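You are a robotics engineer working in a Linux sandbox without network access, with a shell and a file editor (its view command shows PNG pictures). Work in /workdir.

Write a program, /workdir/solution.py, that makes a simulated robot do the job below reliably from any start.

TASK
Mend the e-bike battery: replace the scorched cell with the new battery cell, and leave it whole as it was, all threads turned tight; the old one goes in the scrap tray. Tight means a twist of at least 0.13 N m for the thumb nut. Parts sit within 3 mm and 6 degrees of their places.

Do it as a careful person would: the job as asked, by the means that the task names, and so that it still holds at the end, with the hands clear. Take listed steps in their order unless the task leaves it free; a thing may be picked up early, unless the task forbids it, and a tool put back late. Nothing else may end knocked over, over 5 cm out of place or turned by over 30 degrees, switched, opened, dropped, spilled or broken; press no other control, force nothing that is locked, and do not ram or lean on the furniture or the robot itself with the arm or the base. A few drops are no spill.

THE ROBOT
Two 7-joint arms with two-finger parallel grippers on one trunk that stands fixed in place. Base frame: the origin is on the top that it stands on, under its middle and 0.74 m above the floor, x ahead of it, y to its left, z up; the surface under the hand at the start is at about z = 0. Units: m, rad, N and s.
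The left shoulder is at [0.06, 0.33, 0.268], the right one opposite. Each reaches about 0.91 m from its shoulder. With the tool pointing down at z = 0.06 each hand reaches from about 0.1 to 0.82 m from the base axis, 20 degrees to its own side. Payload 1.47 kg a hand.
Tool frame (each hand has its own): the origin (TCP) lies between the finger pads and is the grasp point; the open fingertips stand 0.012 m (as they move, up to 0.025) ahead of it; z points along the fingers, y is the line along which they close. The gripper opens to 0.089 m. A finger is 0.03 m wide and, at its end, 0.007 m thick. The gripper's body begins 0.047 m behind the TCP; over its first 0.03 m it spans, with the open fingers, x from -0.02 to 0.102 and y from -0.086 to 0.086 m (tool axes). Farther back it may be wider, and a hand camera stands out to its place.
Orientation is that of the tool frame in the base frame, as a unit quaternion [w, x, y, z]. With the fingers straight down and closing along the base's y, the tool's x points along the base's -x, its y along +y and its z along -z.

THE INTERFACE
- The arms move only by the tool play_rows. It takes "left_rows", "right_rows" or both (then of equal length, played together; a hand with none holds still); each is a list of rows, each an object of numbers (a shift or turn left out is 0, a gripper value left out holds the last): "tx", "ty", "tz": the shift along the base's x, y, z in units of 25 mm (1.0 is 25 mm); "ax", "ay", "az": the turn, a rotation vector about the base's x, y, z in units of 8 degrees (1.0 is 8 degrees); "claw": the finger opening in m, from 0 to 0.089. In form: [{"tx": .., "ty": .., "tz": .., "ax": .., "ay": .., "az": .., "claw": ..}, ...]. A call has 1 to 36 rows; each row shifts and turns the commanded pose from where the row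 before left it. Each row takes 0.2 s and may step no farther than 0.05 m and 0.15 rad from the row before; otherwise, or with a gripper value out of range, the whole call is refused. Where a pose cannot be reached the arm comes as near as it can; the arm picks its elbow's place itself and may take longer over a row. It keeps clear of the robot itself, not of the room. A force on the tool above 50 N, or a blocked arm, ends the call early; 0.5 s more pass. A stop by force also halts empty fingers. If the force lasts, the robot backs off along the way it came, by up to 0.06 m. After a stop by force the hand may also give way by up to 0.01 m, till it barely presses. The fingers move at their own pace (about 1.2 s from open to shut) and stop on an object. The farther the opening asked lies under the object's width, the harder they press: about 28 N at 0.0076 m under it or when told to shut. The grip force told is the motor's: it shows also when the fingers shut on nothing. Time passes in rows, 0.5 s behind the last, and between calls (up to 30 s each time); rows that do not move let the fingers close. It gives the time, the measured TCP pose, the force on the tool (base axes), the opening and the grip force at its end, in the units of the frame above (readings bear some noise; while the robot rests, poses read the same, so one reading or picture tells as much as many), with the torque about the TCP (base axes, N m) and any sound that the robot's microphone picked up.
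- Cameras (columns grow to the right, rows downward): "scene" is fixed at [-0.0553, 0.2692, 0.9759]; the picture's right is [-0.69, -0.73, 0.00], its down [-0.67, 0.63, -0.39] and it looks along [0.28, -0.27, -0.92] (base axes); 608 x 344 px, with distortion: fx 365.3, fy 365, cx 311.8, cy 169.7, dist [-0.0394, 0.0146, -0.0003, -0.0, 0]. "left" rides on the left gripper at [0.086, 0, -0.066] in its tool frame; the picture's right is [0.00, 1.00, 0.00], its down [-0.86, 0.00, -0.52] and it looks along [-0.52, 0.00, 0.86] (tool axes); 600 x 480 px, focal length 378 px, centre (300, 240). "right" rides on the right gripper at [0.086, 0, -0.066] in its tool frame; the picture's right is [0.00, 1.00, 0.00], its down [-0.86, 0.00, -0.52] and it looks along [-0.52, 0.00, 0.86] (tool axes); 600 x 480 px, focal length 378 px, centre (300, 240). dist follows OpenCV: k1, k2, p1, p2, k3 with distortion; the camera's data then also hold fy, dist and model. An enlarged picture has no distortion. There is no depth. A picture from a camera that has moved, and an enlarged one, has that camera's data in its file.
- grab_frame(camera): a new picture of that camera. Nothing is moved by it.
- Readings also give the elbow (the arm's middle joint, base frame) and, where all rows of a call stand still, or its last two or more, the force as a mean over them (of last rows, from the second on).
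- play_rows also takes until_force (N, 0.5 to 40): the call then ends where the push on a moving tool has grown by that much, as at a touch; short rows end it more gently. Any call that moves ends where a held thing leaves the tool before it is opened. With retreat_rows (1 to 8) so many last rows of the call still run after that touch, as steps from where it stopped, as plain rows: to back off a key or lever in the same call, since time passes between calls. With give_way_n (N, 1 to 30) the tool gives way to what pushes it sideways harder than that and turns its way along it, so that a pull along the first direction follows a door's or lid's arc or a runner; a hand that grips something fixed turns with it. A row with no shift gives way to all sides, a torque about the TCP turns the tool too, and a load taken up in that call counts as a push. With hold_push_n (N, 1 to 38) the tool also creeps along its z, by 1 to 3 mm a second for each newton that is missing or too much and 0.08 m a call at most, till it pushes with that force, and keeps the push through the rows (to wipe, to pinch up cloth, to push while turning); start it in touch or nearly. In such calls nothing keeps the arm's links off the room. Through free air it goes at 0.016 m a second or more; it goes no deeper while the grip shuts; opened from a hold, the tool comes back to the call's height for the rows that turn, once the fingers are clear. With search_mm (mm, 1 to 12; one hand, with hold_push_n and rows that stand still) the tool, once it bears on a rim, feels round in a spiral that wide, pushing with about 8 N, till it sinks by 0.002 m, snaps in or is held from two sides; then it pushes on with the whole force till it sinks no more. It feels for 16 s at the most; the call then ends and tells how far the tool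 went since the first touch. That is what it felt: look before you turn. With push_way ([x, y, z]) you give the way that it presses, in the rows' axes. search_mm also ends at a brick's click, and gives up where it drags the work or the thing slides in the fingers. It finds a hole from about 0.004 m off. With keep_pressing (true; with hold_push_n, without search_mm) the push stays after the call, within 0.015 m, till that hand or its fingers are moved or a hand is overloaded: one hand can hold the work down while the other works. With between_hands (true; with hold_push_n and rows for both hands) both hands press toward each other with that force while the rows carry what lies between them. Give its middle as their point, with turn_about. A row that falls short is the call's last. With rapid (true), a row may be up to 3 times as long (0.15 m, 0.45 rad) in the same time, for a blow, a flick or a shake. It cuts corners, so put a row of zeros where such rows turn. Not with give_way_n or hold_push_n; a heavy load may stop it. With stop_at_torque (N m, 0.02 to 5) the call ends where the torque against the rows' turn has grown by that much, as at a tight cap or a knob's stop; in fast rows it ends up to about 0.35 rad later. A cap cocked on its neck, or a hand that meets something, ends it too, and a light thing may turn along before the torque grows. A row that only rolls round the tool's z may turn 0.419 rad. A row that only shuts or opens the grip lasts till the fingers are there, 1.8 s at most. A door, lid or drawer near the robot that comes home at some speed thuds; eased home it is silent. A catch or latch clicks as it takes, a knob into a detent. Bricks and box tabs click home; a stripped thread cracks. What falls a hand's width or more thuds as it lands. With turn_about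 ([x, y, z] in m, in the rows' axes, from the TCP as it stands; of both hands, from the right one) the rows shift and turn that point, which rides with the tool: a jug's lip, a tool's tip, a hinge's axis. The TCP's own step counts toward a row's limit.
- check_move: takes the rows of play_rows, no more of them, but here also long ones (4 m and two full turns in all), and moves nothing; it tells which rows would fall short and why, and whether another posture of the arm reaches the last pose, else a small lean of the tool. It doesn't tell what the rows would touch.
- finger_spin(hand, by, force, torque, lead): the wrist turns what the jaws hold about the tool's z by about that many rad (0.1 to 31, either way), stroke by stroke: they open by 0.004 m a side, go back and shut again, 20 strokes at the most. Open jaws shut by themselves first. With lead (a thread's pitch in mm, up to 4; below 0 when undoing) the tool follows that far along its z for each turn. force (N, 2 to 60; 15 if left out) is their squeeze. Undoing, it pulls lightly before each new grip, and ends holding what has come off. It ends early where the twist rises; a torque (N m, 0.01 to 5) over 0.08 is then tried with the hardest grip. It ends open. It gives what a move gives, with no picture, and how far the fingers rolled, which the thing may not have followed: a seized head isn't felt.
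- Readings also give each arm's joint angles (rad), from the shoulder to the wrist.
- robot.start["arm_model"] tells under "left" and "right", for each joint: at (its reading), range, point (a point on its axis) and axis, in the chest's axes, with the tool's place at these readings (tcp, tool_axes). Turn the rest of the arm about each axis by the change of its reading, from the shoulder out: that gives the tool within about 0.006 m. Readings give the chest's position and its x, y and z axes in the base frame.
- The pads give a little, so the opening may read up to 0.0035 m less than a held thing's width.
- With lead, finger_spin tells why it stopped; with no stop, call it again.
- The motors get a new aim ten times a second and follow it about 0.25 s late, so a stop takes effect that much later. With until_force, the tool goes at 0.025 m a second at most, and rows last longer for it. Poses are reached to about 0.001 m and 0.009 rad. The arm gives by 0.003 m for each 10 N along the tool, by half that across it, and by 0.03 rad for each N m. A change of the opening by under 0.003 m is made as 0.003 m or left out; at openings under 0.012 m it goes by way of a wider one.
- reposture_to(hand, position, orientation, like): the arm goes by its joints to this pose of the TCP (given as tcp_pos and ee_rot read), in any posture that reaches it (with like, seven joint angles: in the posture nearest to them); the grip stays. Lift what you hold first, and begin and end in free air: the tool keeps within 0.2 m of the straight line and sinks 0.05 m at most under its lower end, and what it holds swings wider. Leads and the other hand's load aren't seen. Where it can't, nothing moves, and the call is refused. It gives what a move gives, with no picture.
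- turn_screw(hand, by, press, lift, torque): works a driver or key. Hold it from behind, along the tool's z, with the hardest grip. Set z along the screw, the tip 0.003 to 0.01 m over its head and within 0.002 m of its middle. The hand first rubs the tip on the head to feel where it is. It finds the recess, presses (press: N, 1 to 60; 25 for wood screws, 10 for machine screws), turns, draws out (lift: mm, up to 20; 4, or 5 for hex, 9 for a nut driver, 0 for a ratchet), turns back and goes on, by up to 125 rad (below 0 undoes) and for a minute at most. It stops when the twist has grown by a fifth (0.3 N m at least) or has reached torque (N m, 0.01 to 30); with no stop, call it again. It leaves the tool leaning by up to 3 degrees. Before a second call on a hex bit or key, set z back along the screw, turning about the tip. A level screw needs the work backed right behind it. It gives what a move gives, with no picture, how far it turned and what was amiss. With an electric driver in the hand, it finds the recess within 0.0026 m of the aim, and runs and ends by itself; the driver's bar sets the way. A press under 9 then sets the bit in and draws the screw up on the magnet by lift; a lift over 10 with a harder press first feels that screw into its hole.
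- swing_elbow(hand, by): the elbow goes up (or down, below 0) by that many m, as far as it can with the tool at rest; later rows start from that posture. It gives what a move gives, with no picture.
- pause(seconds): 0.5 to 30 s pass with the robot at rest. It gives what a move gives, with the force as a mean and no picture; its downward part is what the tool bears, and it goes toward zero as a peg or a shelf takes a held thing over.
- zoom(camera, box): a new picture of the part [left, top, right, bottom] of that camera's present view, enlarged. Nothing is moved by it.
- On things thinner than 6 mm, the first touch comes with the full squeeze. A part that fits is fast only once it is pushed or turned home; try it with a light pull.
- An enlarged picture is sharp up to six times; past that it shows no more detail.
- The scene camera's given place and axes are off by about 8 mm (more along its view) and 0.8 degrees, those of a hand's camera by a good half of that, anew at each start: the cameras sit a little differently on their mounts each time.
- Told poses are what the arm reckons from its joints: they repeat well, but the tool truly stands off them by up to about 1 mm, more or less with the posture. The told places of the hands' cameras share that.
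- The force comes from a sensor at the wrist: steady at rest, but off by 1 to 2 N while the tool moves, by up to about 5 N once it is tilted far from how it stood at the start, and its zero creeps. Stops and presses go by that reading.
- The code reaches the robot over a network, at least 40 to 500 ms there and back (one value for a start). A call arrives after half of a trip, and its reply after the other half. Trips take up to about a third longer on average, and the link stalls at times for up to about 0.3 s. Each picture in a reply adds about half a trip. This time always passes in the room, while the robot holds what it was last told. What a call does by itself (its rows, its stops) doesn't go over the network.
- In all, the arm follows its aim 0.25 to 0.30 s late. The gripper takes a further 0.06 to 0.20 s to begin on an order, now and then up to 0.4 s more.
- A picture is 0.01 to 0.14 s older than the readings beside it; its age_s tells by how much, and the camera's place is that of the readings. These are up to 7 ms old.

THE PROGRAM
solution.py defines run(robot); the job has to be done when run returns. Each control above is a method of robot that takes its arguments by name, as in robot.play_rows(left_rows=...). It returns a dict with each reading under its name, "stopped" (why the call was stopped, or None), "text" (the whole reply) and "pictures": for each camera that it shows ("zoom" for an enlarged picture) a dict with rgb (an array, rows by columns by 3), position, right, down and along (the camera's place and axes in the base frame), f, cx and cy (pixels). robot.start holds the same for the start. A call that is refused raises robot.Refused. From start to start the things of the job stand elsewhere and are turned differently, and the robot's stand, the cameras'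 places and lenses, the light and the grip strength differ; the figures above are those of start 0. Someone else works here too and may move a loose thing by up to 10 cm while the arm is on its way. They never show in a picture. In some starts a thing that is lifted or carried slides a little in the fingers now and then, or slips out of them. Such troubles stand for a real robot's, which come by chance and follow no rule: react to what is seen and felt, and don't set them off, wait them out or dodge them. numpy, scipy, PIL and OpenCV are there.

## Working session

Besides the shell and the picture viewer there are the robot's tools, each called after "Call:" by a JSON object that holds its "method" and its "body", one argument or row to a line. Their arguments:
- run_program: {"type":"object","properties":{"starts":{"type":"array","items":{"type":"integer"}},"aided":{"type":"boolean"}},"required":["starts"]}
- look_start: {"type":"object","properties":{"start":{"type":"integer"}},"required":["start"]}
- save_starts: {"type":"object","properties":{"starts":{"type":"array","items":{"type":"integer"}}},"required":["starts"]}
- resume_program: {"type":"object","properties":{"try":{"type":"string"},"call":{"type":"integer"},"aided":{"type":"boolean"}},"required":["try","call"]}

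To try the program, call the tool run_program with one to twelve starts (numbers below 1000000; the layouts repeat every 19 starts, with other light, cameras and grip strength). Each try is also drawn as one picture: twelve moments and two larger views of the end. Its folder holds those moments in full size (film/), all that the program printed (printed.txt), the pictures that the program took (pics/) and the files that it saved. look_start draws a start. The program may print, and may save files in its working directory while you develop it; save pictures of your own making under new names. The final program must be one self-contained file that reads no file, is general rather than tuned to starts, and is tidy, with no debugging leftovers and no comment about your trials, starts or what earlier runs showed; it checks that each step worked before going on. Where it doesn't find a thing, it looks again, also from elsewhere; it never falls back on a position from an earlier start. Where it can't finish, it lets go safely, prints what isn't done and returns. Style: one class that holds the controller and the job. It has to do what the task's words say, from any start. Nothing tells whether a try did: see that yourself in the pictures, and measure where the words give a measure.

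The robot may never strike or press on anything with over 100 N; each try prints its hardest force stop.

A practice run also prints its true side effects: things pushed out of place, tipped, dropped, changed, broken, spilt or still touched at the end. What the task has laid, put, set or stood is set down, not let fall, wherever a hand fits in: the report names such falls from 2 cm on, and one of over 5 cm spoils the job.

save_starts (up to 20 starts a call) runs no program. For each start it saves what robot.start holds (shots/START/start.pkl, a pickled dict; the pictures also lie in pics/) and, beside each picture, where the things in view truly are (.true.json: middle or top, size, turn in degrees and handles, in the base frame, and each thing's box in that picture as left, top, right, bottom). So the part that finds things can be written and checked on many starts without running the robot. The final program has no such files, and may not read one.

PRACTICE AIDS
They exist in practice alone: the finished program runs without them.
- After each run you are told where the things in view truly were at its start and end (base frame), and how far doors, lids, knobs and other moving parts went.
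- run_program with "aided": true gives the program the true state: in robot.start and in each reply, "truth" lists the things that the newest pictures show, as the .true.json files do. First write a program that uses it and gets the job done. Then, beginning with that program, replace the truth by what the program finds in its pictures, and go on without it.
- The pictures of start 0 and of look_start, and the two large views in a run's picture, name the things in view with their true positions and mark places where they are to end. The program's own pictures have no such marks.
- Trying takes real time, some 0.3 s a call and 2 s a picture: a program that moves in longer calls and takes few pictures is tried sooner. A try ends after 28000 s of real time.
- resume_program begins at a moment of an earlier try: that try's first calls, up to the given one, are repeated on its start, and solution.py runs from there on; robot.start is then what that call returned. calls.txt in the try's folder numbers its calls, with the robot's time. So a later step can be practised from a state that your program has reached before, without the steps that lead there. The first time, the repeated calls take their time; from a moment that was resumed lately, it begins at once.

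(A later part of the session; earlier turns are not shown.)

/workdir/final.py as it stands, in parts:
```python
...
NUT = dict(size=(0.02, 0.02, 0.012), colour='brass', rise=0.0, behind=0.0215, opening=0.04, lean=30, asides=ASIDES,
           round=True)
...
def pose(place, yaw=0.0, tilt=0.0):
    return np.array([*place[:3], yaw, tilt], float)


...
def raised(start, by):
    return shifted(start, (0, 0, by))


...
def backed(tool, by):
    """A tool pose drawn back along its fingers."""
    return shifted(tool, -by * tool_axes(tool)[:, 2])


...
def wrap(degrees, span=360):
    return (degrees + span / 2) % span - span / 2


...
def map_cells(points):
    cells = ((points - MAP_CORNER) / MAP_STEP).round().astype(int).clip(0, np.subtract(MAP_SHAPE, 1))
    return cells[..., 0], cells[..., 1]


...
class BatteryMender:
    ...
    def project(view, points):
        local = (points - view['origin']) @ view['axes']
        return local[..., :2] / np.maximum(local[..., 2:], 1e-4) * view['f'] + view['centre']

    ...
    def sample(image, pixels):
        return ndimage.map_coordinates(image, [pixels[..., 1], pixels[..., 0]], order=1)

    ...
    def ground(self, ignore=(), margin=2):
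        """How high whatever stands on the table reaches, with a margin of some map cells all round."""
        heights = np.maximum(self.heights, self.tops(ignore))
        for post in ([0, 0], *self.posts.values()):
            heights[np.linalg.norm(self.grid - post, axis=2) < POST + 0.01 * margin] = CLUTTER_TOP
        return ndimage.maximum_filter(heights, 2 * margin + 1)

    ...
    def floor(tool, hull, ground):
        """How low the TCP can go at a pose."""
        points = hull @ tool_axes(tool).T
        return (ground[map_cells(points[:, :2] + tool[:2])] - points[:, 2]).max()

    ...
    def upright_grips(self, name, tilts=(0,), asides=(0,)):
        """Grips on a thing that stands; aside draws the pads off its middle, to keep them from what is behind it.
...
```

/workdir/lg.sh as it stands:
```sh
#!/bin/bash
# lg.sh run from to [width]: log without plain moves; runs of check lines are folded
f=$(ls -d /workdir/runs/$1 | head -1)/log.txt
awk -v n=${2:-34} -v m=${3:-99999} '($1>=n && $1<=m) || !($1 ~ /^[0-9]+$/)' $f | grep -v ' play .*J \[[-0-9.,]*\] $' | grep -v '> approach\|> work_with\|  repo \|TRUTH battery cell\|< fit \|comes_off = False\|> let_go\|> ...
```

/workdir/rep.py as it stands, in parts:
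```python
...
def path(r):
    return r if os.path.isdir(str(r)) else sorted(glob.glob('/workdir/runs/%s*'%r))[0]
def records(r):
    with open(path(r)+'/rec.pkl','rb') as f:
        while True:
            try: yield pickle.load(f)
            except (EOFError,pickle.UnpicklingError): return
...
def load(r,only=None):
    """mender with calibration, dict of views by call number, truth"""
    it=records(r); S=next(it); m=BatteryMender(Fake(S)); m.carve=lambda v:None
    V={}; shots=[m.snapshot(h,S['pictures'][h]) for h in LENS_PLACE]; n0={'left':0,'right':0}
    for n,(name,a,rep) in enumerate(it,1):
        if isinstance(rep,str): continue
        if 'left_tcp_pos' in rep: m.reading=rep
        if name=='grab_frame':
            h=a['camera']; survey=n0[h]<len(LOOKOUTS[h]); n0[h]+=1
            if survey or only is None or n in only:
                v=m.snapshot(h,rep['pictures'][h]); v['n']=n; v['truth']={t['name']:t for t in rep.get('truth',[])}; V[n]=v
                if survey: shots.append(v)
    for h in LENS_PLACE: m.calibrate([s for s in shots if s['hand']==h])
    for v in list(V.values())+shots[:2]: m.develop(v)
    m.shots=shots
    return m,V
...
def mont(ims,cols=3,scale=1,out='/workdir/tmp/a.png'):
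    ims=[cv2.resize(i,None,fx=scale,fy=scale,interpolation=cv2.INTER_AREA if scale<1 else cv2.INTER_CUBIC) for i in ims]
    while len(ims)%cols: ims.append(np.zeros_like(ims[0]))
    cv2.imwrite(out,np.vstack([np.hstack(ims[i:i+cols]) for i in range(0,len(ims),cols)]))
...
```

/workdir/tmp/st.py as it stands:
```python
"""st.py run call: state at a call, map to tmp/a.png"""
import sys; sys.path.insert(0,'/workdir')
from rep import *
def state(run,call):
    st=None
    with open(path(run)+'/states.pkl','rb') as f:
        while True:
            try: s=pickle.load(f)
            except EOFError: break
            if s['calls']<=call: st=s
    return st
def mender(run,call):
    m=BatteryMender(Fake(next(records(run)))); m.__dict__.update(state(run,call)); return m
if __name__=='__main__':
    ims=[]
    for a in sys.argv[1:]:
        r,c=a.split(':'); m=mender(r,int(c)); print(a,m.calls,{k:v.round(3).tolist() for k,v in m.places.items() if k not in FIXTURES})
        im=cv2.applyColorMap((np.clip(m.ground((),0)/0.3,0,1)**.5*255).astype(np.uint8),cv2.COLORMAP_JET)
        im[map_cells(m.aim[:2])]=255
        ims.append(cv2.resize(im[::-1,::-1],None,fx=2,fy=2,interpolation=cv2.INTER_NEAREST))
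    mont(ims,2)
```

```bash
cd /workdir && cat mock.py; ./lg.sh 046_start244 170 202 230 | head -30; ./lg.sh 046_start247 150 310 230 | head -70
```

```text
"""planner-only stand-in: perfect sight and touch, recorded maps"""
import sys; sys.path.insert(0,'/workdir')
from rep import *
import copy
def state(run):
    f='/workdir/tmp/state_%s.pkl'%os.path.basename(path(run))
    if not os.path.exists(f):
        m=Dev(Replay(run),'/workdir/tmp/log.txt'); m.survey()
        pickle.dump({k:getattr(m,k) for k in('heights','places','battery','posts','aim','aim_axes','hand')},open(f,'wb'))
    return pickle.load(open(f,'rb'))
class Mock(BatteryMender):
    def __init__(s,st,verbose=False):
        class R: start={'arm_model':{h:{'point':[st['posts'][h]]} for h in LENS_PLACE}}
        super().__init__(R); s.__dict__.update(copy.deepcopy(st)); s.w=.089; s.reading={'text':'snap'}; s.v=verbose; s.trail=[]; s.events=[]
    def sensed(s,what): return np.array({'grip_width':s.w,'joint angles':np.zeros(7),'tcp_pos':s.aim[:3],'force':np.zeros(3)}[what])
    def move(s,*path,**k):
        for g in path:
            if isinstance(g,np.ndarray): s.aim,s.aim_axes=g.copy(),tool_axes(g); s.trail.append((g,s.held and s.held['name']))
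            elif g is not None: s.w=g or 0.02
        return not k.get('stop_at_torque')
    def follow(s,view=None): pass
    def look(s): return None
    def reachable(s,path): return all(abs(t[3]-s.radial_yaw(t))<172 for t in path) and all(np.hypot(*(backed(t,WRIST)[:2]-s.posts[s.hand]))>.215 and min(np.hypot(*(backed(t,d)[:2]-p)) for d in(.1,.2,.27) for p in([0,0],*s.posts.values()))>.115 and min(apart(t,p) for p in s.posts.values())>.104 for t in path)
    def reposture(s,tool,joints): s.aim=tool; s.aim_axes=tool_axes(s.aim)
    def ease_elbow(s,path): return False
    def work_with(s,hand):
        if hand!=s.hand: s.stand_ready(); s.hand=hand; s.reposture(pose((*(s.posts[hand]+[.32,0]),.38),-180),0)
    def find(s,name):
        p=s.places[name]
        if p[4]>45: s.places[name]=pose(p,p[3]+180,-90)
    def fit(s,name,views,at,**k): return at,1
    def spot(s,name,views,near,radius): return near,1
    def measure_load(s): pass
    def squeeze(s,name):
        s.w=THINGS[name]['size'][1]; return False
    def touch_down(s,goal,force=3): s.move(raised(goal,.004*('nut' in s.held['name'] and goal[2]>.1))); return 0
    def comes_off(s): return True
    def press_home(s): pass
    def inspect_row(s):
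        s.work_with('right')
        views=[s.on_axis(0,0.19)+pose(side*out*axes(s.battery)[:,1],-90*side) for out in(.05,.01) for side in(1,-1)]
        s.must(s.approach([v] for v in views),'no view'); e=np.eye(10)[4]
        return None,lambda c,a,b: {'green':1-e,'brown':e,'red':e}[c]
    def hold(s,name,opening,*a):
        super().hold(name,opening,*a); s.events.append(('take',name,s.hand[0],s.aim.round(3).tolist()))
        if s.v: print(*s.events[-1])
    def let_go(s):
        s.events.append(('put',s.held['name'],s.aim.round(3).tolist()))
        if s.v: print('   ',*s.events[-1])
        super().let_go()
    def attempt(s,step,tries=1):
        try: step()
        except RuntimeError as e: return e
RUNS={}
for d in sorted(glob.glob('/workdir/runs/02[3-9]_start*')+glob.glob('/workdir/runs/0[3-9]?_start*')):
    if os.path.exists(d+'/rec.pkl') or os.path.exists('/workdir/tmp/state_%s.pkl'%os.path.basename(d)): RUNS.setdefault(int(d.split('start')[1])%19,d)
if __name__=='__main__':
    for k in (map(int,sys.argv[2:]) if sys.argv[2:] else sorted(RUNS)):
        m=Mock(state(RUNS[k]),sys.argv[1]=='v'); t=time.time(); m.survey=lambda:None; print('layout',k,end=' ')
        m.run(); print('   ',[e[2:] for e in m.events if e[:2]==('take','new cell')],'%.0fs'%(time.time()-t))
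 172 404.9 INJECT old cell 1 of 17
 174 408.3 < approach RAISED the old cell slipped out of the fingers
 174 408.3 < scrap_old_cell RAISED the old cell slipped out of the fingers
 174 408.3 > recover
 176 410.9 > cell_in_seat old cell
 176 410.9 > inspect_row
 178 415.6 < approach = [[0.3262 0.0295 0.19 -180.1306 0.]] 
 179 415.6 TRUTH thumb nut [0.379, -0.099, 0.007] 6.0 0
 179 415.6 TRUTH scorched cell [0.324, 0.04, 0.024] -92.0 117
 179 415.6 < inspect_row = [<view 179>, ~] 
 179 415.6 < sunk <view 179> [0.2762 0.0415 0.043 -90.1306 0.] = None 
 179 415.6 < cell_in_seat = [None, 0] 
 180 415.6 < spot old cell [<view 180>] [0.276 0.0428 0.1451 -90.2478 0.018] 0.3 = [[0.3266 0.0389 0.0345 -176.1691 -90.], 0.7325] (4.0s)
 180 415.6 > scrap_old_cell
 183 426.2 < approach = [[0.1768 -0.126 0.2 -119.8037 0.]] 
 184 426.2 TRUTH thumb nut [0.34, -0.22, 0.007] -30.0 0
 184 426.2 < spot tray [<view 184>] [0.1569 -0.1607 0.013 -65.6383 0.] 0.14 = [[0.1569 -0.1608 0.013 -65.8005 0.], 0.7611] (0.7s)
 184 426.2 > fetch old cell -7.256
 184 426.2 > pick old cell ~ 0.032
 185 429.3 < pick = False 
 185 429.3 > pick old cell ~ 0.032
 188 436.0 < approach = [[0.3466 0.0402 0.134 3.8309 0.], [0.3466 0.0402 0.094 3.8309 0.], [0.3466 0.0402 0.054 3.8309 0.], [0.3466 0.0402 0.076 3.8309 0.], [0.3466 0.0402 0.086 3.8309 0.]] 
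 189 436.0 TRUTH thumb nut [0.379, -0.099, 0.007] 6.0 0
 189 436.0 < spot old cell [<view 189>] [0.3266 0.0389 0.0345 -176.1691 -90.] 0.14 = [[0.3331 0.0398 0.0105 -172.729 -90.], 0.4554] (0.8s)
 191 444.7 < approach = [[0.3133 0.0373 0.1034 -172.729 30.], [0.3331 0.0398 0.0688 -172.729 30.], [0.353 0.0424 0.0341 -172.729 30.], [0.353 0.0424 0.0421 -172.729 30.], [0.3282 0.0392 0.0854 -172.729 30.]] 
 192 444.7 < spot old cell [<view 192>] [0.3331 0.0398 0.0105 -172.729 -90.] 0.14 = [[0.3248 0.0402 0.0105 -177.1225 -90.], 0.5625] 
 194 449.3 < approach = [[0.32 0.08 0.36 -122.3807 50.]] 
 195 449.3 < spot old cell [<view 195>] [0.3331 0.0398 0.0105 -172.729 -90.] 0.3 = [[0.3278 0.0388 0.0105 -172.2007 -90.], 1] (0.8s)
 195 449.3 < pick = False (2.6s)
 195 449.3 > pick old cell ~ 0.089
 152 366.4 INJECT bar 3 of 11
 154 370.0 < approach RAISED the bar slipped out of the fingers
 154 370.0 < put RAISED the bar slipped out of the fingers
 154 370.0 < put_aside RAISED the bar slipped out of the fingers
 154 370.0 < take_off RAISED the bar slipped out of the fingers
 154 370.0 > recover
 157 372.6 < spot bar [<view 157>] [0.1658 0.067 0.1034 -90.3239 0.1065] 0.3 = [[0.0774 -0.1206 -0.2211 -82.3164 -28.2636], 0.3253] (3.1s)
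 159 379.4 < approach = [[0.17 0.08 0.36 -105.0184 45.]] 
 160 379.4 < spot bar [<view 160>] [0.1658 0.067 0.1034 -90.3239 0.1065] 0.3 = [[0.1147 0.0838 0.0043 -88.2396 0.], 0.4966] (3.4s)
 162 386.6 < approach = [[0.22 0.02 0.36 -114.5672 0.]] 
 163 386.6 < spot bar [<view 160>, <view 163>] [0.1658 0.067 0.1034 -90.3239 0.1065] 0.3 = [[0.1129 0.0814 0.0043 -88.315 0.], 0.3286] (5.3s)
 165 395.8 < approach = [[0.32 0.08 0.36 -122.3807 50.]] 
 166 395.8 < spot bar [<view 163>, <view 166>] [0.1658 0.067 0.1034 -90.3239 0.1065] 0.3 = [[0.1275 0.0813 0.0043 -87.5367 0.], 0.2917] (6.2s)
 168 405.2 < approach = [[0.3 0.17 0.36 -115.641 25.]] 
 169 405.2 < spot bar [<view 166>, <view 169>] [0.1658 0.067 0.1034 -90.3239 0.1065] 0.8 = [[0.1211 0.0813 0.0043 -90.7713 0.], 0.3226] (10.9s)
 171 420.0 < approach = [[0.27 -0.12 0.36 -135. 0.]] 
 172 420.0 < spot bar [<view 169>, <view 172>] [0.1658 0.067 0.1034 -90.3239 0.1065] 0.8 = [[0.1887 0.6342 0.0043 -90.4781 0.], 0.4032] (10.5s)
 174 434.0 < approach = [[0.4 0.05 0.36 -131.8202 25.]] 
 175 434.0 < spot bar [<view 172>, <view 175>] [0.1658 0.067 0.1034 -90.3239 0.1065] 0.8 = [[0.1245 0.0811 0.0043 -86.8678 0.], 0.3512] (11.9s)
 177 449.4 < approach = [[0.42 -0.15 0.36 -153.4349 45.]] 
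 178 449.4 < spot bar [<view 175>, <view 178>] [0.1658 0.067 0.1034 -90.3239 0.1065] 0.8 = [[0.1219 0.0811 0.0043 -88.1501 0.], 0.3232] (11.6s)
 180 464.7 < approach = [[0.42 -0.2 0.36 -160.1448 0.]] 
 181 464.7 < spot bar [<view 178>, <view 181>] [0.1658 0.067 0.1034 -90.3239 0.1065] 0.8 = [[0.12 0.0833 0.0043 -87.935 0.], 0.4211] (10.8s)
 183 478.5 < approach = [[0.38 -0.3 0.36 -174.6442 0.]] 
 184 478.5 TRUTH contact rail [0.123, 0.08, 0.012] -88.0 90
 184 478.5 < spot bar [<view 181>, <view 184>] [0.1658 0.067 0.1034 -90.3239 0.1065] 0.8 = [[0.0987 0.1664 0.0823 -49.3151 0.], 0.4762] (10.6s)
 186 492.2 < approach = [[0.4 -0.42 0.36 -194.8265 15.]] 
 187 492.2 < spot bar [<view 184>, <view 187>] [0.1658 0.067 0.1034 -90.3239 0.1065] 0.8 = [[0.2055 -0.0348 0.1129 -171.9931 50.6931], 0.4145] (10.9s)
 191 512.3 < approach = [[0.15 0.06 0.36 -251.5651 0.]] 
 192 512.3 < spot bar [<view 187>, <view 192>] [0.1658 0.067 0.1034 -90.3239 0.1065] 0.8 = [[-0.2348 0.4988 0.0043 -58.9086 0.], 0.06876] (10.4s)
 194 525.9 < approach = [[0.27 0.1 0.36 -227.6026 0.]] 
 195 525.9 < spot bar [<view 192>, <view 195>] [0.1658 0.067 0.1034 -90.3239 0.1065] 0.8 = [[0.1158 0.0816 0.0043 -88.0247 0.], 0.231] (10.9s)
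 197 540.0 < approach = [[0.33 0.22 0.36 -202.1663 0.]] 
 198 540.0 < spot bar [<view 195>, <view 198>] [0.1658 0.067 0.1034 -90.3239 0.1065] 0.8 = [[0.1236 0.0803 0.0043 -89.2044 0.], 0.2534] (10.2s)
 200 553.3 < approach = [[0.42 0.2 0.36 -199.8552 25.]] 
 201 553.3 < spot bar [<view 198>, <view 201>] [0.1658 0.067 0.1034 -90.3239 0.1065] 0.8 = [[0.1236 0.0792 0.0043 -87.2998 0.], 0.3346] (11.0s)
 203 567.6 < approach = [[0.38 0.33 0.36 -180. 0.]] 
 204 567.6 < spot bar [<view 201>, <view 204>] [0.1658 0.067 0.1034 -90.3239 0.1065] 0.8 = [[0.1226 0.078 0.0043 -87.9251 0.], 0.3252] (10.7s)
 206 581.3 < approach = [[0.42 0.42 0.36 -165.9638 0.]] 
 207 581.3 < spot bar [<view 204>, <view 207>] [0.1658 0.067 0.1034 -90.3239 0.1065] 0.8 = [[0.1239 0.0772 0.0043 -88.9822 0.], 0.3556] (9.7s)
 210 597.0 > take_off bar
 210 597.0 > inspect_row
 212 601.2 < approach = [[0.2751 0.0793 0.19 -180.0549 0.]] 
 213 601.2 < inspect_row = [<view 213>, ~] 
 213 601.2 > scrap_old_cell
 216 606.8 < approach = [[0.2044 -0.1838 0.2 -134.6443 0.]] 
 217 606.8 < spot tray [<view 217>] [0.1763 -0.2123 0.013 -69.8691 0.] 0.14 = [[0.1749 -0.2121 0.013 -69.8504 0.], 0.7301] (0.5s)
 217 606.8 > fetch old cell -13.75
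 217 606.8 > pick old cell ~ 0.042
 220 613.1 < approach = [[0.2251 0.1132 0.1554 -90.0549 -13.751], [0.2251 0.1037 0.1165 -90.0549 -13.751], [0.2251 0.0942 0.0777 -90.0549 -13.751], [0.2251 0.0942 0.0997 -90.0549 -13.751], [0.2251 0.0965 0.1094 -90.0549 -13.751]] 
 225 619.7 > measure_load
 230 628.4 < approach = [[0.1769 -0.2101 0.1307 -134.2742 -13.751], [0.1769 -0.2101 0.0737 -134.2742 -13.751], [0.1902 -0.1965 0.1514 -134.2742 -13.751], [0.1769 -0.2101 0.0737 -134.2742 -13.751]] 
 231 628.4 < spot tray [<view 231>] [0.1749 -0.2121 0.013 -69.8504 0.] 0.14 = [[0.1737 -0.2135 0.013 -69.7189 0.], 0.531] (0.6s)
 231 628.4 > put [[0.1749 -0.2121 0.039 -134.2742 0.], [0.1749 -0.2121 0.039 -164.2742 0.], [0.1749 -0.2121 0.039 -104.2742 0.], [0.1749 -0.2121 0.039 -194.2742 0.], [0.1749 -0.2121 0.039 -74.2742 0.], [0.1749 -0.2121 0.039 -224.2
 235 632.9 < approach = [[0.1769 -0.2101 0.1307 -134.2742 -13.751], [0.1769 -0.2101 0.0737 -134.2742 -13.751], [0.1902 -0.1965 0.1514 -134.2742 -13.751], [0.1769 -0.2101 0.0737 -134.2742 -13.751]] 
 236 637.0 play 19 {'until_force': 3.0} aim [0.1769 -0.2101 0.0557 -134.2742 -13.751] at [0.1765, -0.2101, 0.0745] w 0.0208 g 28.3 F [-1.2, -0.8, 1.4] J [0.5,-0.7,0.4,3.0,0.3,1.0,-0.2] !! stopped in row 17: touch
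 236 637.0 < touch_down [0.1769 -0.2101 0.0737 -134.2742 -13.751] = 0.0008439 
 243 644.6 < approach = [[0.2029 -0.1835 0.2 -134.2742 0.]] 
 244 644.6 < spot tray [<view 244>] [0.1749 -0.2121 0.013 -69.8504 0.] 0.14 = [[0.1747 -0.212 0.013 -69.4337 0.], 0.7478] (0.6s)
 245 644.6 < spot old cell [<view 245>] [0.1745 -0.2121 0.0398 -134.5006 0.] 0.14 = [[0.1742 -0.2122 0.0398 -180. 0.], 0.7489] 
 245 644.6 > fit_new_cell
 245 644.6 > fetch new cell 0
 245 644.6 > pick new cell ~ 0.042
 247 648.4 check: right row 25: the arm would meet the other arm; short by 0.043 m and 0.122 rad; another posture of the arm reaches the last pose)
 249 656.7 < approach = [[-0.0143 0.22 0.1469 35.568 -15.], [-0.0059 0.226 0.1082 35.568 -15.], [0.0025 0.2321 0.0696 35.568 -15.], [0.0025 0.2321 0.0776 35.568 -15.], [-0.008 0.2245 0.1259 35.568 -15.]] (0.6s)
 250 656.7 < spot new cell [<view 250>] [0.005 0.2339 0.035 -180. 0.] 0.14 = [[0.002 0.2307 0.035 -180. 0.], 0.9732] 
 258 666.7 > seat ~ 0.008
 263 682.3 < approach = [[0.2251 0.0876 0.1796 -270.0549 -15.], [0.2251 0.0876 0.078 -270.0549 -15.]] (0.5s)
 263 682.3 > measure_load
 264 682.3 < sunk <view 264> [0.2245 0.0906 0.1454 -269.9997 -0.0467] = -2.429e-17 
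```

```bash
cd /workdir && cat > tmp/g1.py <<'E'
import sys; sys.path.insert(0,'/workdir'); sys.path.insert(0,'/workdir/tmp')
from st import *
run,call,name=sys.argv[1],int(sys.argv[2]),sys.argv[3]
m=mender(run,call); m.hand='right'; m.held=None
if len(sys.argv)>4: m.places[name]=np.array(eval(sys.argv[4]),float)
p=m.places[name]; print(p)
g=m.ground((name,),0); i,j=map_cells(p[:2])
np.set_printoptions(linewidth=250)
print((g[i-14:i+34,j-2:j+3].max(axis=1)*1000).astype(int))
for op in (0.03,):
  hull=m.hull(op)
  for tilt in range(-30,46,5):
    best=[]
    for aside in (0,0.005,0.009,0.012):
        res=[]
        for gr, in [x for x in m.upright_grips(name,(tilt or 1e-6,),(aside,))]:
            res.append((max(m.floor(backed(gr,d),hull,g)-backed(gr,d)[2] for d in (0,0.02,0.04,0.08)),round(wrap(gr[3]))))
        best.append('%.3f@%d'%min(res))
    print(tilt,best)
E
python tmp/g1.py 046_start250 136 'second nut'; python tmp/st.py 046_start250:136 048_start255:143 >/dev/null; python tmp/g1.py 048_start255 150 'second nut' '[0.335,0.115,0.006,0,0]'
```

```text
[0.3246 0.1625 0.006  0.     0.    ]
[ 24  24  86  86  86  86  86  24  24  24  24   0   0   0   0   0   0   0   0   0   0   0  19  39  59  79 100 119 140 159 180 200 209 259 280 289 289 289 289 289 289 289 289 289 289 289 289 289]
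-30 ['0.034@2', '0.034@2', '0.037@2', '0.046@-88']
-25 ['0.029@2', '0.029@2', '0.035@2', '0.044@-88']
-20 ['0.025@2', '0.025@2', '0.028@2', '0.038@2']
-15 ['0.024@-13', '0.021@2', '0.022@2', '0.031@2']
-10 ['0.019@2', '0.022@-13', '0.022@2', '0.022@2']
-5 ['0.015@2', '0.021@-13', '0.021@2', '0.021@2']
0 ['0.021@-28', '0.012@2', '0.012@2', '0.028@-28']
5 ['0.018@2', '0.032@-28', '0.039@-103', '0.039@-103']
10 ['0.037@32', '0.040@-103', '0.040@-103', '0.040@92']
15 ['0.041@-118', '0.041@92', '0.041@92', '0.041@92']
20 ['0.042@-133', '0.042@-103', '0.042@-103', '0.038@-178']
25 ['0.042@-178', '0.026@-178', '0.035@-178', '0.044@-178']
30 ['0.028@-178', '0.033@-178', '0.037@-178', '0.046@-178']
35 ['0.033@-178', '0.040@-178', '0.045@-178', '0.048@-178']
40 ['0.037@-178', '0.043@-178', '0.048@-178', '0.051@-178']
45 ['0.043@-178', '0.046@-178', '0.051@-178', '0.054@-178']
[0.335 0.115 0.006 0.    0.   ]
[ 86  86  86  86  86  86  24  24  24   0   0   0   0   0   0   0   0   0   0   0   0   0   0   0   0   0  59  90 119 140 170 180 189 200 280 289 289 289 289 289 289 289 289 289 289 289 289 289]
-30 ['0.039@-2', '0.034@-92', '0.034@-92', '0.029@-92']
-25 ['0.034@-2', '0.034@-2', '0.029@-2', '0.030@-2']
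-20 ['0.028@-2', '0.028@-2', '0.028@-2', '0.025@-2']
-15 ['0.026@-17', '0.024@-2', '0.024@-2', '0.024@-2']
-10 ['0.021@-2', '0.019@-2', '0.019@-2', '0.019@-2']
-5 ['0.016@-2', '0.016@-2', '0.015@-2', '0.015@-2']
0 ['0.012@-2', '0.012@-17', '0.012@-2', '0.012@-17']
5 ['0.007@-17', '0.007@28', '0.032@28', '0.022@28']
10 ['0.019@43', '0.033@28', '0.036@88', '0.036@88']
15 ['0.033@73', '0.038@88', '0.035@88', '0.035@88']
20 ['0.033@-152', '0.034@88', '0.033@-167', '0.023@178']
25 ['0.032@178', '0.024@178', '0.024@178', '0.030@178']
30 ['0.028@178', '0.028@178', '0.028@178', '0.029@88']
35 ['0.032@-167', '0.032@178', '0.035@88', '0.032@88']
40 ['0.037@-167', '0.037@88', '0.037@88', '0.037@88']
45 ['0.042@88', '0.042@88', '0.042@88', '0.042@88']
```

View /workdir/tmp/a.png

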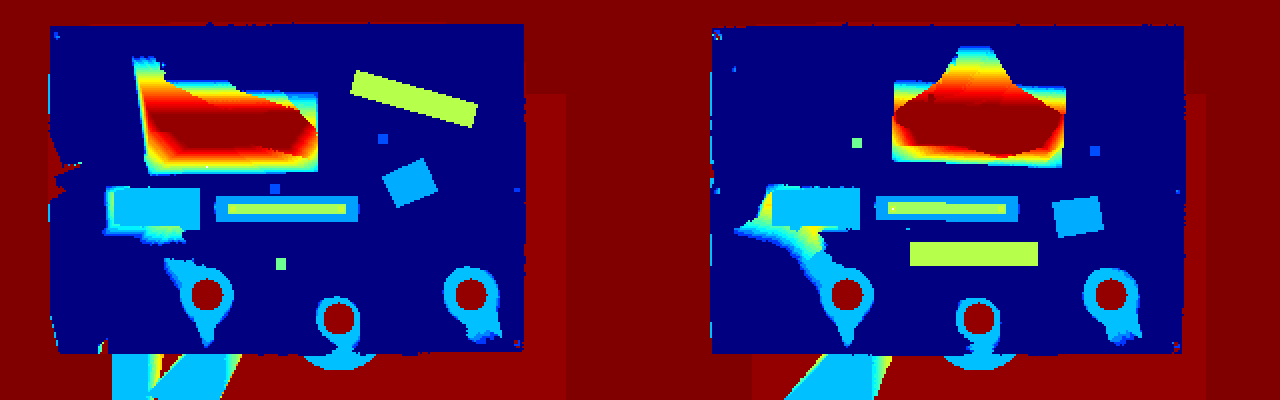

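```bash
cd /workdir && cat > tmp/n1.py <<'E'
import sys,re; sys.path.insert(0,'/workdir')
from rep import *
from multiprocessing import Pool
def slid(m, view, at):
    drops = np.arange(-0.01, 0.0151, 0.00025)
    line = raised(at, NUT['size'][2] / 2)[:3] - np.outer(drops, [0, 0, 1])
    light = m.sample(view['tone'][..., 2], m.project(view, line))
    k=np.repeat([1, 0, -1.5, 0, 1], [12, 6, 16, 6, 12])
    sc=np.convolve(light, k, 'same')
    sc[:26]=sc[-26:]=-99
    return drops[sc.argmax()], sc.max()/24
def one(d):
    L=open(d+'/log.txt').read().split('\n'); jobs=[]
    for i,l in enumerate(L):
        if '> seat ~ 0.007' in l:
            n=next((int(x.split()[0])+1 for x in L[i:i+14] if '> measure_load' in x),None)
            t=[float(x.split('=')[-1]) for x in L[i:i+22] if '< touch_down' in x]
            if n and t: jobs.append((n,t[0]))
    if not jobs: return ''
    try: m,V=load(d,{n for n,_ in jobs})
    except Exception as e: return ''
    out=[]
    for n,t in jobs:
        if n not in V: continue
        v=V[n]; at=pose(v['tcp']+v['tool']@[0,0,0.0215]); s,c=slid(m,v,at)
        out.append('%d: touch %.1f slid %.1f (%.1f) diff %.1f'%(n,t*1e3,s*1e3,c,(t-s)*1e3))
    return d[-12:]+' '+' | '.join(out)
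if __name__=='__main__':
    with Pool(6) as p:
        for r in p.map(one,[d for d in sorted(glob.glob('runs/04[2-8]*')) if os.path.exists(d+'/rec.pkl')]):
            if r: print(r)
E
nproc; time python tmp/n1.py
```

```text
2multiprocessing.pool.RemoteTraceback: 
"""
Traceback (most recent call last):
  File "/workdir/tmp/n1.py", line 17, in one
    t=[float(x.split('=')[-1]) for x in L[i:i+22] if '< touch_down' in x]
       ~~~~~^^^^^^^^^^^^^^^^^^
ValueError: could not convert string to float: ' 381  690.2    < touch_down RAISED the first nut slipped out of the fingers'
"""

The above exception was the direct cause of the following exception:

Traceback (most recent call last):
  File "/workdir/tmp/n1.py", line 30, in <module>
    for r in p.map(one,[d for d in sorted(glob.glob('runs/04[2-8]*')) if os.path.exists(d+'/rec.pkl')]):
             ~~~~~^^^^^^^^^^^^^^^^^^^^^^^^^^^^^^^^^^^^^^^^^^^^^^^^^^^^^^^^^^^^^^^^^^^^^^^^^^^^^^^^^^^^^
ValueError: could not convert string to float: ' 381  690.2    < touch_down RAISED the first nut slipped out of the fingers'

real	0m8.184s
user	0m11.232s
sys	0m2.558s
```

```bash
cd /workdir && sed -i "s/if '< touch_down' in x\]/if '< touch_down' in x and '=' in x]/; s/Pool(6)/Pool(2)/" tmp/n1.py; time python tmp/n1.py; ./lg.sh 046_start251 372 386 260
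```

```text
042_start211 369: touch 9.6 slid -3.2 (1.7) diff 12.9 | 423: touch 4.7 slid 0.5 (1.8) diff 4.2
042_start214 311: touch 4.2 slid -0.2 (1.9) diff 4.4 | 357: touch 8.8 slid 0.3 (1.7) diff 8.5
042_start215 263: touch 4.9 slid -0.5 (2.0) diff 5.4
042_start217 282: touch 5.0 slid 0.3 (1.8) diff 4.7 | 331: touch 5.4 slid 0.3 (1.7) diff 5.1
042_start218 349: touch 10.1 slid 7.8 (0.4) diff 2.3
044_start228 249: touch 9.6 slid -0.5 (1.9) diff 10.1 | 303: touch 4.9 slid 0.3 (1.9) diff 4.6
044_start237 339: touch 10.6 slid -2.0 (1.8) diff 12.6 | 397: touch 8.5 slid -3.2 (1.6) diff 11.7
045_start229 288: touch 4.2 slid -1.0 (1.9) diff 5.2 | 359: touch 5.5 slid 0.0 (1.7) diff 5.5
045_start230 335: touch 7.8 slid -0.7 (1.8) diff 8.5 | 395: touch 5.0 slid -0.5 (1.6) diff 5.5
045_start231 243: touch 4.4 slid -0.5 (1.6) diff 4.9 | 322: touch 5.6 slid 0.8 (1.8) diff 4.8
045_start233 397: touch 8.7 slid 1.3 (1.7) diff 7.4 | 444: touch 5.2 slid 0.0 (1.8) diff 5.2
045_start234 286: touch 4.6 slid -0.5 (1.8) diff 5.1 | 343: touch 8.6 slid -0.5 (1.8) diff 9.1
045_start236 279: touch 4.5 slid -0.7 (1.8) diff 5.2 | 328: touch 8.0 slid -0.5 (1.6) diff 8.5
045_start238 251: touch 5.1 slid 0.8 (1.7) diff 4.3 | 303: touch 5.0 slid -0.5 (1.6) diff 5.5
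045_start239 481: touch 6.3 slid 1.0 (1.8) diff 5.3
045_start240 415: touch 5.6 slid 1.0 (1.8) diff 4.6 | 509: touch -0.4 slid -1.0 (1.8) diff 0.6 | 567: touch 5.7 slid 0.5 (1.5) diff 5.2
046_start242 383: touch 7.9 slid -0.5 (1.9) diff 8.4 | 435: touch 4.8 slid 0.5 (1.7) diff 4.3
046_start245 292: touch 10.8 slid 5.8 (1.6) diff 5.0 | 322: touch 10.9 slid 6.3 (1.6) diff 4.6 | 352: touch 9.2 slid 4.0 (1.7) diff 5.2
046_start246 272: touch 5.1 slid -0.2 (1.7) diff 5.3 | 323: touch 8.3 slid -0.5 (1.8) diff 8.8
046_start248 246: touch 8.7 slid 4.3 (1.5) diff 4.4 | 276: touch 10.3 slid 3.5 (1.5) diff 6.8 | 306: touch 5.7 slid 0.8 (1.5) diff 4.9 | 358: touch 5.8 slid 1.0 (1.7) diff 4.8
046_start249 434: touch 5.3 slid 0.5 (1.8) diff 4.8 | 486: touch 5.2 slid -0.2 (1.8) diff 5.4
046_start251 302: touch 4.7 slid -0.7 (1.9) diff 5.4
046_start252 241: touch 9.2 slid -1.2 (1.7) diff 10.4 | 292: touch 3.9 slid -0.7 (1.7) diff 4.6
046_start253 341: touch 4.8 slid 0.0 (1.7) diff 4.8 | 394: touch 5.0 slid 0.3 (1.6) diff 4.7
048_start255 276: touch 11.3 slid 2.5 (1.8) diff 8.8 | 306: touch 4.8 slid -0.2 (1.6) diff 5.0 | 357: touch 5.4 slid 0.3 (1.6) diff 5.1
 376 682.2 > screw_on first nut
 376 682.2 > seat ~ 0.007
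 378 687.1 < approach = [[0.2255 0.0424 0.1445 -23.9535 0.], [0.2255 0.0424 0.1145 -23.9535 0.], [0.2255 0.0424 0.1145 -203.9535 0.], [0.2255 0.0424 0.1445 -203.9535 0.]] 
 378 687.1 > measure_load
 381 690.2 play 13 {'until_force': 3.0} aim [0.2255 0.0424 0.0965 -23.9535 0.] at [0.2253, 0.0427, 0.1256] w 0.0133 g 27.4 F [-0.6, -0.6, 0.1] J [0.8,-0.1,0.4,2.4,0.0,0.8,-1.6] !! stopped in row 7: touch
 381 690.2 < touch_down RAISED the first nut slipped out of the fingers
 381 690.2 < seat RAISED the first nut slipped out of the fingers
 381 690.2 < screw_on RAISED the first nut slipped out of the fingers
 381 690.2 < put_on RAISED the first nut slipped out of the fingers
 381 690.2 > recover
 384 692.4 < spot first nut [<view 384>] [0.2251 0.0428 0.1041 -23.6535 0.472] 0.3 = [[0.2181 0.0504 0.093 0. 0.], 0.2273] 
 386 696.9 < approach = [[0.22 0.02 0.36 -114.5672 0.]] 
real	0m6.723s
user	0m11.734s
sys	0m0.760s
```

```bash
cd /workdir && python - <<'E'
import sys; sys.path.insert(0,'/workdir')
from rep import *
ims=[]
for run,calls in (('046_start251',(302,379)),('044_start237',(339,397)),('042_start211',(369,423)),('042_start218',(349,))):
    for n,r in enumerate(records(run)):
        if n in calls:
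            h=r[1]['camera']; p=r[2]['pictures'][h]; im=cv2.resize(np.ascontiguousarray(p['rgb'][250:410,220:380,::-1]),None,fx=2,fy=2)
            cv2.putText(im,f'{run[-3:]}:{n}',(5,20),0,0.7,(0,255,255),2); ims.append(im)
mont(ims,4)
E
awk '$1>=322 && $1<=346' runs/044_start237/log.txt | grep -v "> approach\|> work_with" | sed 's/  */ /g' | cut -c1-210;  awk '$1>=362 && $1<=381' runs/046_start251/log.txt | grep -v "> approach\|> work_with" | sed 's/  */ /g' | cut -c1-210
```

```text
 323 567.6 play 36 aim [ 0.517 -0.299 0.1075 -221.1189 0. ] at [0.4727, -0.2794, 0.1393] w 0.04 g 0.0 F [0.3, 0.7, -0.2] J [0.6,-0.1,-0.5,2.4,-0.0,0.8,1.4] 
 324 569.5 play 6 aim [ 0.517 -0.299 0.1075 -221.1189 0. ] at [0.5181, -0.3004, 0.1071] w 0.04 g 0.0 F [-0.1, 0.4, -0.2] J [0.6,0.2,-0.6,2.2,0.1,0.8,0.7] 
 324 569.5 < approach = [[ 0.517 -0.299 0.1075 -221.1189 0. ], [ 0.517 -0.299 0.0675 -221.1189 0. ], [ 0.517 -0.299 0.0275 -221.1189 0. ], [ 0.517 -0.299 0.0275 -131.1189 0. ], [ 0.517 -0.299 0.0495 -131.1189 0
 324 569.5 > find second nut
 325 569.5 TRUTH thumb nut [0.519, -0.302, 0.007] -74.0 0
 325 569.5 TRUTH thumb nut [0.61, -0.323, 0.007] 133.0 0
 325 569.5 < fit second nut [<view 325>] [ 0.513 -0.295 0.006 -180. 0. ] = [[ 0.5173 -0.2979 0.006 -180. 0. ], 1] 
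 325 569.5 < spot second nut [<view 325>] [ 0.517 -0.299 0.006 -180. 0. ] 0.14 = [ 0.5173 -0.2979 0.006 -180. 0. ] 
 327 571.9 play 1 aim [ 0.5173 -0.2979 0.0675 -221.1189 0. ] at [0.5177, -0.2974, 0.0678] w 0.04 g 0.0 F [0.1, 0.4, 0.2] J [0.6,0.3,-0.5,2.3,0.2,0.7,0.6] 
 328 571.9 TRUTH thumb nut [0.519, -0.302, 0.007] -74.0 0
 328 571.9 TRUTH thumb nut [0.61, -0.323, 0.007] 133.0 0
 328 571.9 < fit second nut [<view 328>] [ 0.5173 -0.2979 0.006 -180. 0. ] = [[ 0.5177 -0.298 0.006 -180. 0. ], 0.9091] 
 329 573.2 play 1 aim [ 0.5173 -0.2979 0.0635 -221.1189 0. ] at [0.5167, -0.2977, 0.0636] w 0.04 g 0.1 F [0.1, 0.3, 0.5] J [0.6,0.3,-0.5,2.3,0.2,0.6,0.6] 
 330 575.8 play 8 {'until_force': 4} aim [ 0.5173 -0.2979 0.0275 -221.1189 0. ] at [0.5173, -0.2981, 0.0277] w 0.04 g 0.1 F [0.1, 0.3, 0.5] J [0.6,0.4,-0.5,2.3,0.3,0.6,0.6] 
 331 577.3 play 1 aim [ 0.5173 -0.2979 0.0275 -221.1189 0. ] at [0.5172, -0.298, 0.0277] w 0.0204 g 28.2 F [0.1, 0.3, 0.0] J [0.6,0.4,-0.5,2.3,0.3,0.5,0.6] 
 332 579.7 play 6 aim [ 0.5173 -0.2979 0.0275 -131.1189 0. ] at [0.5176, -0.2977, 0.028] w 0.04 g 0.0 F [0.2, 0.6, -0.1] J [0.2,0.3,-0.2,2.3,0.1,0.5,-0.9] 
 333 581.2 play 1 aim [ 0.5173 -0.2979 0.0275 -131.1189 0. ] at [0.5175, -0.2976, 0.028] w 0.0204 g 27.6 F [0.2, 0.5, 0.1] J [0.2,0.3,-0.2,2.3,0.1,0.5,-0.9] 
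 334 583.0 play 5 {'until_force': 38} aim [ 0.5173 -0.2979 0.0495 -131.1189 0. ] at [0.5169, -0.2982, 0.0499] w 0.0204 g 26.8 F [0.4, 0.2, -0.6] J [0.2,0.3,-0.2,2.3,0.1,0.6,-0.8] 
 335 584.0 play 1 aim [ 0.5173 -0.2979 0.0495 -131.1189 0. ] at [0.5169, -0.2982, 0.0497] w 0.0204 g 27.6 F [0.3, 0.2, -0.5] J [0.2,0.3,-0.2,2.3,0.1,0.6,-0.8] 
 335 584.0 < pick = True (0.8s)
 335 584.0 > screw_on second nut
 335 584.0 > seat ~ 0.007
 337 592.6 play 36 aim [ 0.2724 0.2677 0.1445 -19.5605 0. ] at [0.1625, 0.0197, 0.135] w 0.0196 g 28.0 F [0.2, 0.0, -0.3] J [1.1,-0.2,0.1,2.6,0.1,0.8,-0.4] 
 338 597.6 play 21 aim [ 0.2724 0.2677 0.1445 -19.5605 0. ] at [0.2716, 0.2681, 0.145] w 0.0196 g 27.8 F [0.2, 0.3, -0.4] J [1.2,0.6,0.0,1.4,-0.0,1.1,-1.6] 
 338 597.6 < approach = [[ 0.2724 0.2677 0.1445 -19.5605 0. ], [ 0.2724 0.2677 0.1145 -19.5605 0. ], [ 0.2724 0.2677 0.1145 -199.5605 0. ], [ 0.2724 0.2677 0.1445 -199.5605 0. ]] (0.5s)
 338 597.6 > measure_load
 340 598.9 play 1 aim [ 0.2724 0.2677 0.1451 -19.5605 0. ] at [0.2729, 0.267, 0.1445] w 0.0196 g 27.9 F [0.3, 0.0, -0.3] J [1.2,0.6,0.0,1.4,-0.0,1.1,-1.6] 
 341 601.1 play 13 {'until_force': 3.0} aim [ 0.2724 0.2677 0.0965 -19.5605 0. ] at [0.2722, 0.2678, 0.1251] w 0.0196 g 27.4 F [-0.1, 0.3, 0.2] J [1.2,0.7,0.0,1.4,-0.0,1.1,-1.6] !! stopped in row 7 (right hand)
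 341 601.1 < touch_down [ 0.2724 0.2677 0.1145 -19.5605 0. ] = 0.0106 
 342 602.4 play 8 {'until_force': 6} aim [ 0.2724 0.2677 0.0965 -19.5605 0. ] at [0.2718, 0.2681, 0.1246] w 0.0196 g 28.1 F [-0.9, -0.2, -0.7] J [1.2,0.7,0.1,1.4,-0.0,1.1,-1.6] !! stopped in row 3 (right hand):
 342 602.4 < touch_down [ 0.2724 0.2677 0.1145 -19.5605 0. ] 6 = 0.0101 
 343 609.2 play 3 {'hold_push_n': 8, 'search_mm': 5, 'push_way': [0, 0, -1]} aim [ 0.2718 0.2681 0.1246 -19.5843 0.113 ] at [0.2713, 0.2675, 0.1201] w 0.0196 g 28.2 F [-1.1, 1.3, -0.4] J [1.2,0.6,0.1,1.4,-0.0,1
 344 610.1 play 1 aim [ 0.2713 0.2675 0.1201 -19.454 0.2678] at [0.2714, 0.2678, 0.12] w 0.0196 g 27.8 F [-0.6, -0.4, 0.0] J [1.2,0.7,0.1,1.4,-0.0,1.1,-1.6] 
 344 610.1 < seat = [[ 0.2724 0.2677 0.1445 -19.5605 0. ], [ 0.2724 0.2677 0.1145 -19.5605 0. ], [ 0.2724 0.2677 0.1145 -199.5605 0. ], [ 0.2724 0.2677 0.1445 -199.5605 0. ]] (0.7s)
 345 612.9 play 5 aim [ 0.2724 0.2677 0.1193 -19.5605 0. ] at [0.272, 0.2674, 0.1189] w 0.0196 g 27.9 F [-0.4, -0.9, 0.8] J [1.2,0.7,0.1,1.4,-0.0,1.1,-1.5] 
 346 615.2 play 8 {'stop_at_torque': 0.1} aim [ 0.2724 0.2677 0.1189 -199.5605 0. ] at [0.2704, 0.268, 0.118] w 0.0196 g 28.6 F [-3.2, -1.8, 0.3] J [1.6,0.7,-0.5,1.4,0.4,1.1,1.4] 
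 362 663.6 TRUTH thumb nut [0.232, -0.06, 0.01] 91.0 90
 362 663.6 < fit first nut [<view 362>] [ 0.2268 -0.0634 0.006 -180. 0. ] = [[ 0.2309 -0.0594 0.006 -180. 0. ], 0.4545] 
 362 663.6 < fit first nut [<view 362>] [ 0.2308 -0.0594 0.006 -120.0105 0. ] = [[ 0.2308 -0.0593 0.006 -120.0105 0. ], 0.4091] 
 362 663.6 < spot first nut [<view 362>] [ 0.2308 -0.0594 0.0056 -120.0105 0. ] 0.14 = [[ 0.2309 -0.0594 0.006 -180. 0. ], 0.4545] 
 362 663.6 > fetch first nut 0
 362 663.6 > pick first nut ~ 0.04
 363 664.7 play 1 aim [ 0.241 -0.0421 0.1081 -120.0083 -14.8247] at [0.2408, -0.0418, 0.108] w 0.0406 g 0.0 F [-0.8, 0.1, -0.5] J [0.7,-0.0,0.3,2.4,0.0,1.0,-0.0] 
 365 669.0 play 18 aim [ 0.2309 -0.0594 0.1075 -212.2756 0. ] at [0.2313, -0.0588, 0.1084] w 0.0406 g 0.1 F [-0.6, -0.5, 0.3] J [0.6,-0.3,0.4,2.7,0.2,0.7,1.4] 
 365 669.0 < approach = [[ 0.2309 -0.0594 0.1075 -212.2756 0. ], [ 0.2309 -0.0594 0.0675 -212.2756 0. ], [ 0.2309 -0.0594 0.0275 -212.2756 0. ], [ 0.2309 -0.0594 0.0275 -122.2756 0. ], [ 0.2309 -0.0594 0.0495 -
 365 669.0 > find first nut
 366 669.0 TRUTH battery cell [0.225, 0.144, 0.043] -90.0 0
 366 669.0 TRUTH battery cell [0.225, 0.12, 0.043] -90.0 180
 366 669.0 TRUTH battery cell [0.225, 0.096, 0.043] -90.0 0
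 366 669.0 TRUTH battery cell [0.225, 0.072, 0.043] -90.0 180
 366 669.0 < fit first nut [<view 366>] [ 0.2269 -0.0634 0.006 -180. 0. ] = [[ 0.2301 -0.0617 0.006 -180. 0. ], 0.7955] 
 366 669.0 < fit first nut [<view 366>] [ 0.2309 -0.0594 0.006 -180. 0. ] = [[ 0.2301 -0.0617 0.006 -180. 0. ], 0.7955] 
 366 669.0 < spot first nut [<view 366>] [ 0.2309 -0.0594 0.006 -180. 0. ] 0.14 = [[ 0.2301 -0.0617 0.006 -180. 0. ], 0.7955] 
 368 671.0 play 1 aim [ 0.2301 -0.0617 0.0675 -212.2756 0. ] at [0.2309, -0.0615, 0.0662] w 0.0406 g 0.0 F [-0.5, -0.5, -0.1] J [0.6,-0.2,0.5,2.8,0.2,0.6,1.4] 
 369 671.0 TRUTH battery cell [0.226, 0.192, 0.043] 80.0 0
 369 671.0 TRUTH battery cell [0.225, 0.096, 0.043] -90.0 0
 369 671.0 TRUTH battery cell [0.225, 0.072, 0.043] -90.0 180
 369 671.0 < fit first nut [<view 369>] [ 0.2301 -0.0617 0.006 -180. 0. ] = [[ 0.2313 -0.0616 0.006 -180. 0. ], 0.75] 
 370 672.0 play 1 aim [ 0.2301 -0.0617 0.0635 -212.2756 0. ] at [0.2292, -0.0616, 0.0646] w 0.0406 g 0.1 F [-0.5, 0.0, 0.2] J [0.6,-0.2,0.5,2.8,0.2,0.5,1.4] 
 371 674.2 play 8 {'until_force': 4} aim [ 0.2301 -0.0617 0.0275 -212.2756 0. ] at [0.2297, -0.0616, 0.0283] w 0.0406 g 0.0 F [-0.3, -0.5, 0.6] J [0.5,-0.0,0.5,2.8,0.1,0.4,1.5] 
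 372 675.6 play 1 aim [ 0.2301 -0.0617 0.0275 -212.2756 0. ] at [0.2297, -0.0616, 0.0283] w 0.0218 g 27.7 F [-0.3, -0.3, 0.5] J [0.5,-0.0,0.5,2.8,0.1,0.4,1.5] 
 373 678.1 play 6 aim [ 0.2301 -0.0617 0.0275 -122.2756 0. ] at [0.2296, -0.0614, 0.0282] w 0.0398 g 0.0 F [-0.1, -0.3, -0.2] J [0.6,-0.0,0.4,2.8,0.0,0.4,-0.0] 
 374 679.8 play 1 aim [ 0.2301 -0.0617 0.0275 -122.2756 0. ] at [0.2299, -0.0615, 0.0288] w 0.0195 g 27.7 F [-0.8, -0.6, 0.5] J [0.6,-0.0,0.4,2.8,0.1,0.4,-0.0] 
 375 681.4 play 5 {'until_force': 38} aim [ 0.2301 -0.0617 0.0495 -122.2756 0. ] at [0.2304, -0.0616, 0.0506] w 0.0195 g 27.9 F [-0.8, -0.3, 0.1] J [0.6,-0.1,0.4,2.8,0.1,0.5,-0.1] 
 376 682.2 play 1 aim [ 0.2301 -0.0617 0.0495 -122.2756 0. ] at [0.2303, -0.0616, 0.0504] w 0.0195 g 27.8 F [-0.8, -0.6, 0.0] J [0.6,-0.1,0.4,2.8,0.1,0.5,-0.1] 
 376 682.2 < pick = True 
 376 682.2 > screw_on first nut
 376 682.2 > seat ~ 0.007
 378 687.1 play 21 aim [ 0.2255 0.0424 0.1445 -23.9535 0. ] at [0.2252, 0.0424, 0.1455] w 0.0195 g 28.1 F [-0.5, -0.7, 0.0] J [0.8,-0.1,0.4,2.4,0.0,0.8,-1.6] 
 378 687.1 < approach = [[ 0.2255 0.0424 0.1445 -23.9535 0. ], [ 0.2255 0.0424 0.1145 -23.9535 0. ], [ 0.2255 0.0424 0.1145 -203.9535 0. ], [ 0.2255 0.0424 0.1445 -203.9535 0. ]] 
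 378 687.1 > measure_load
 380 688.1 play 1 aim [ 0.2255 0.0424 0.1457 -23.9535 0. ] at [0.2252, 0.0423, 0.1454] w 0.0195 g 28.5 F [-0.4, -0.3, 0.0] J [0.8,-0.1,0.3,2.4,0.1,0.8,-1.6] 
 381 690.2 play 13 {'until_force': 3.0} aim [ 0.2255 0.0424 0.0965 -23.9535 0. ] at [0.2253, 0.0427, 0.1256] w 0.0133 g 27.4 F [-0.6, -0.6, 0.1] J [0.8,-0.1,0.4,2.4,0.0,0.8,-1.6] !! stopped in row 7 (right hand
 381 690.2 < touch_down RAISED the first nut slipped out of the fingers
 381 690.2 < seat RAISED the first nut slipped out of the fingers
 381 690.2 < screw_on RAISED the first nut slipped out of the fingers
 381 690.2 < put_on RAISED the first nut slipped out of the fingers
 381 690.2 > recover
```

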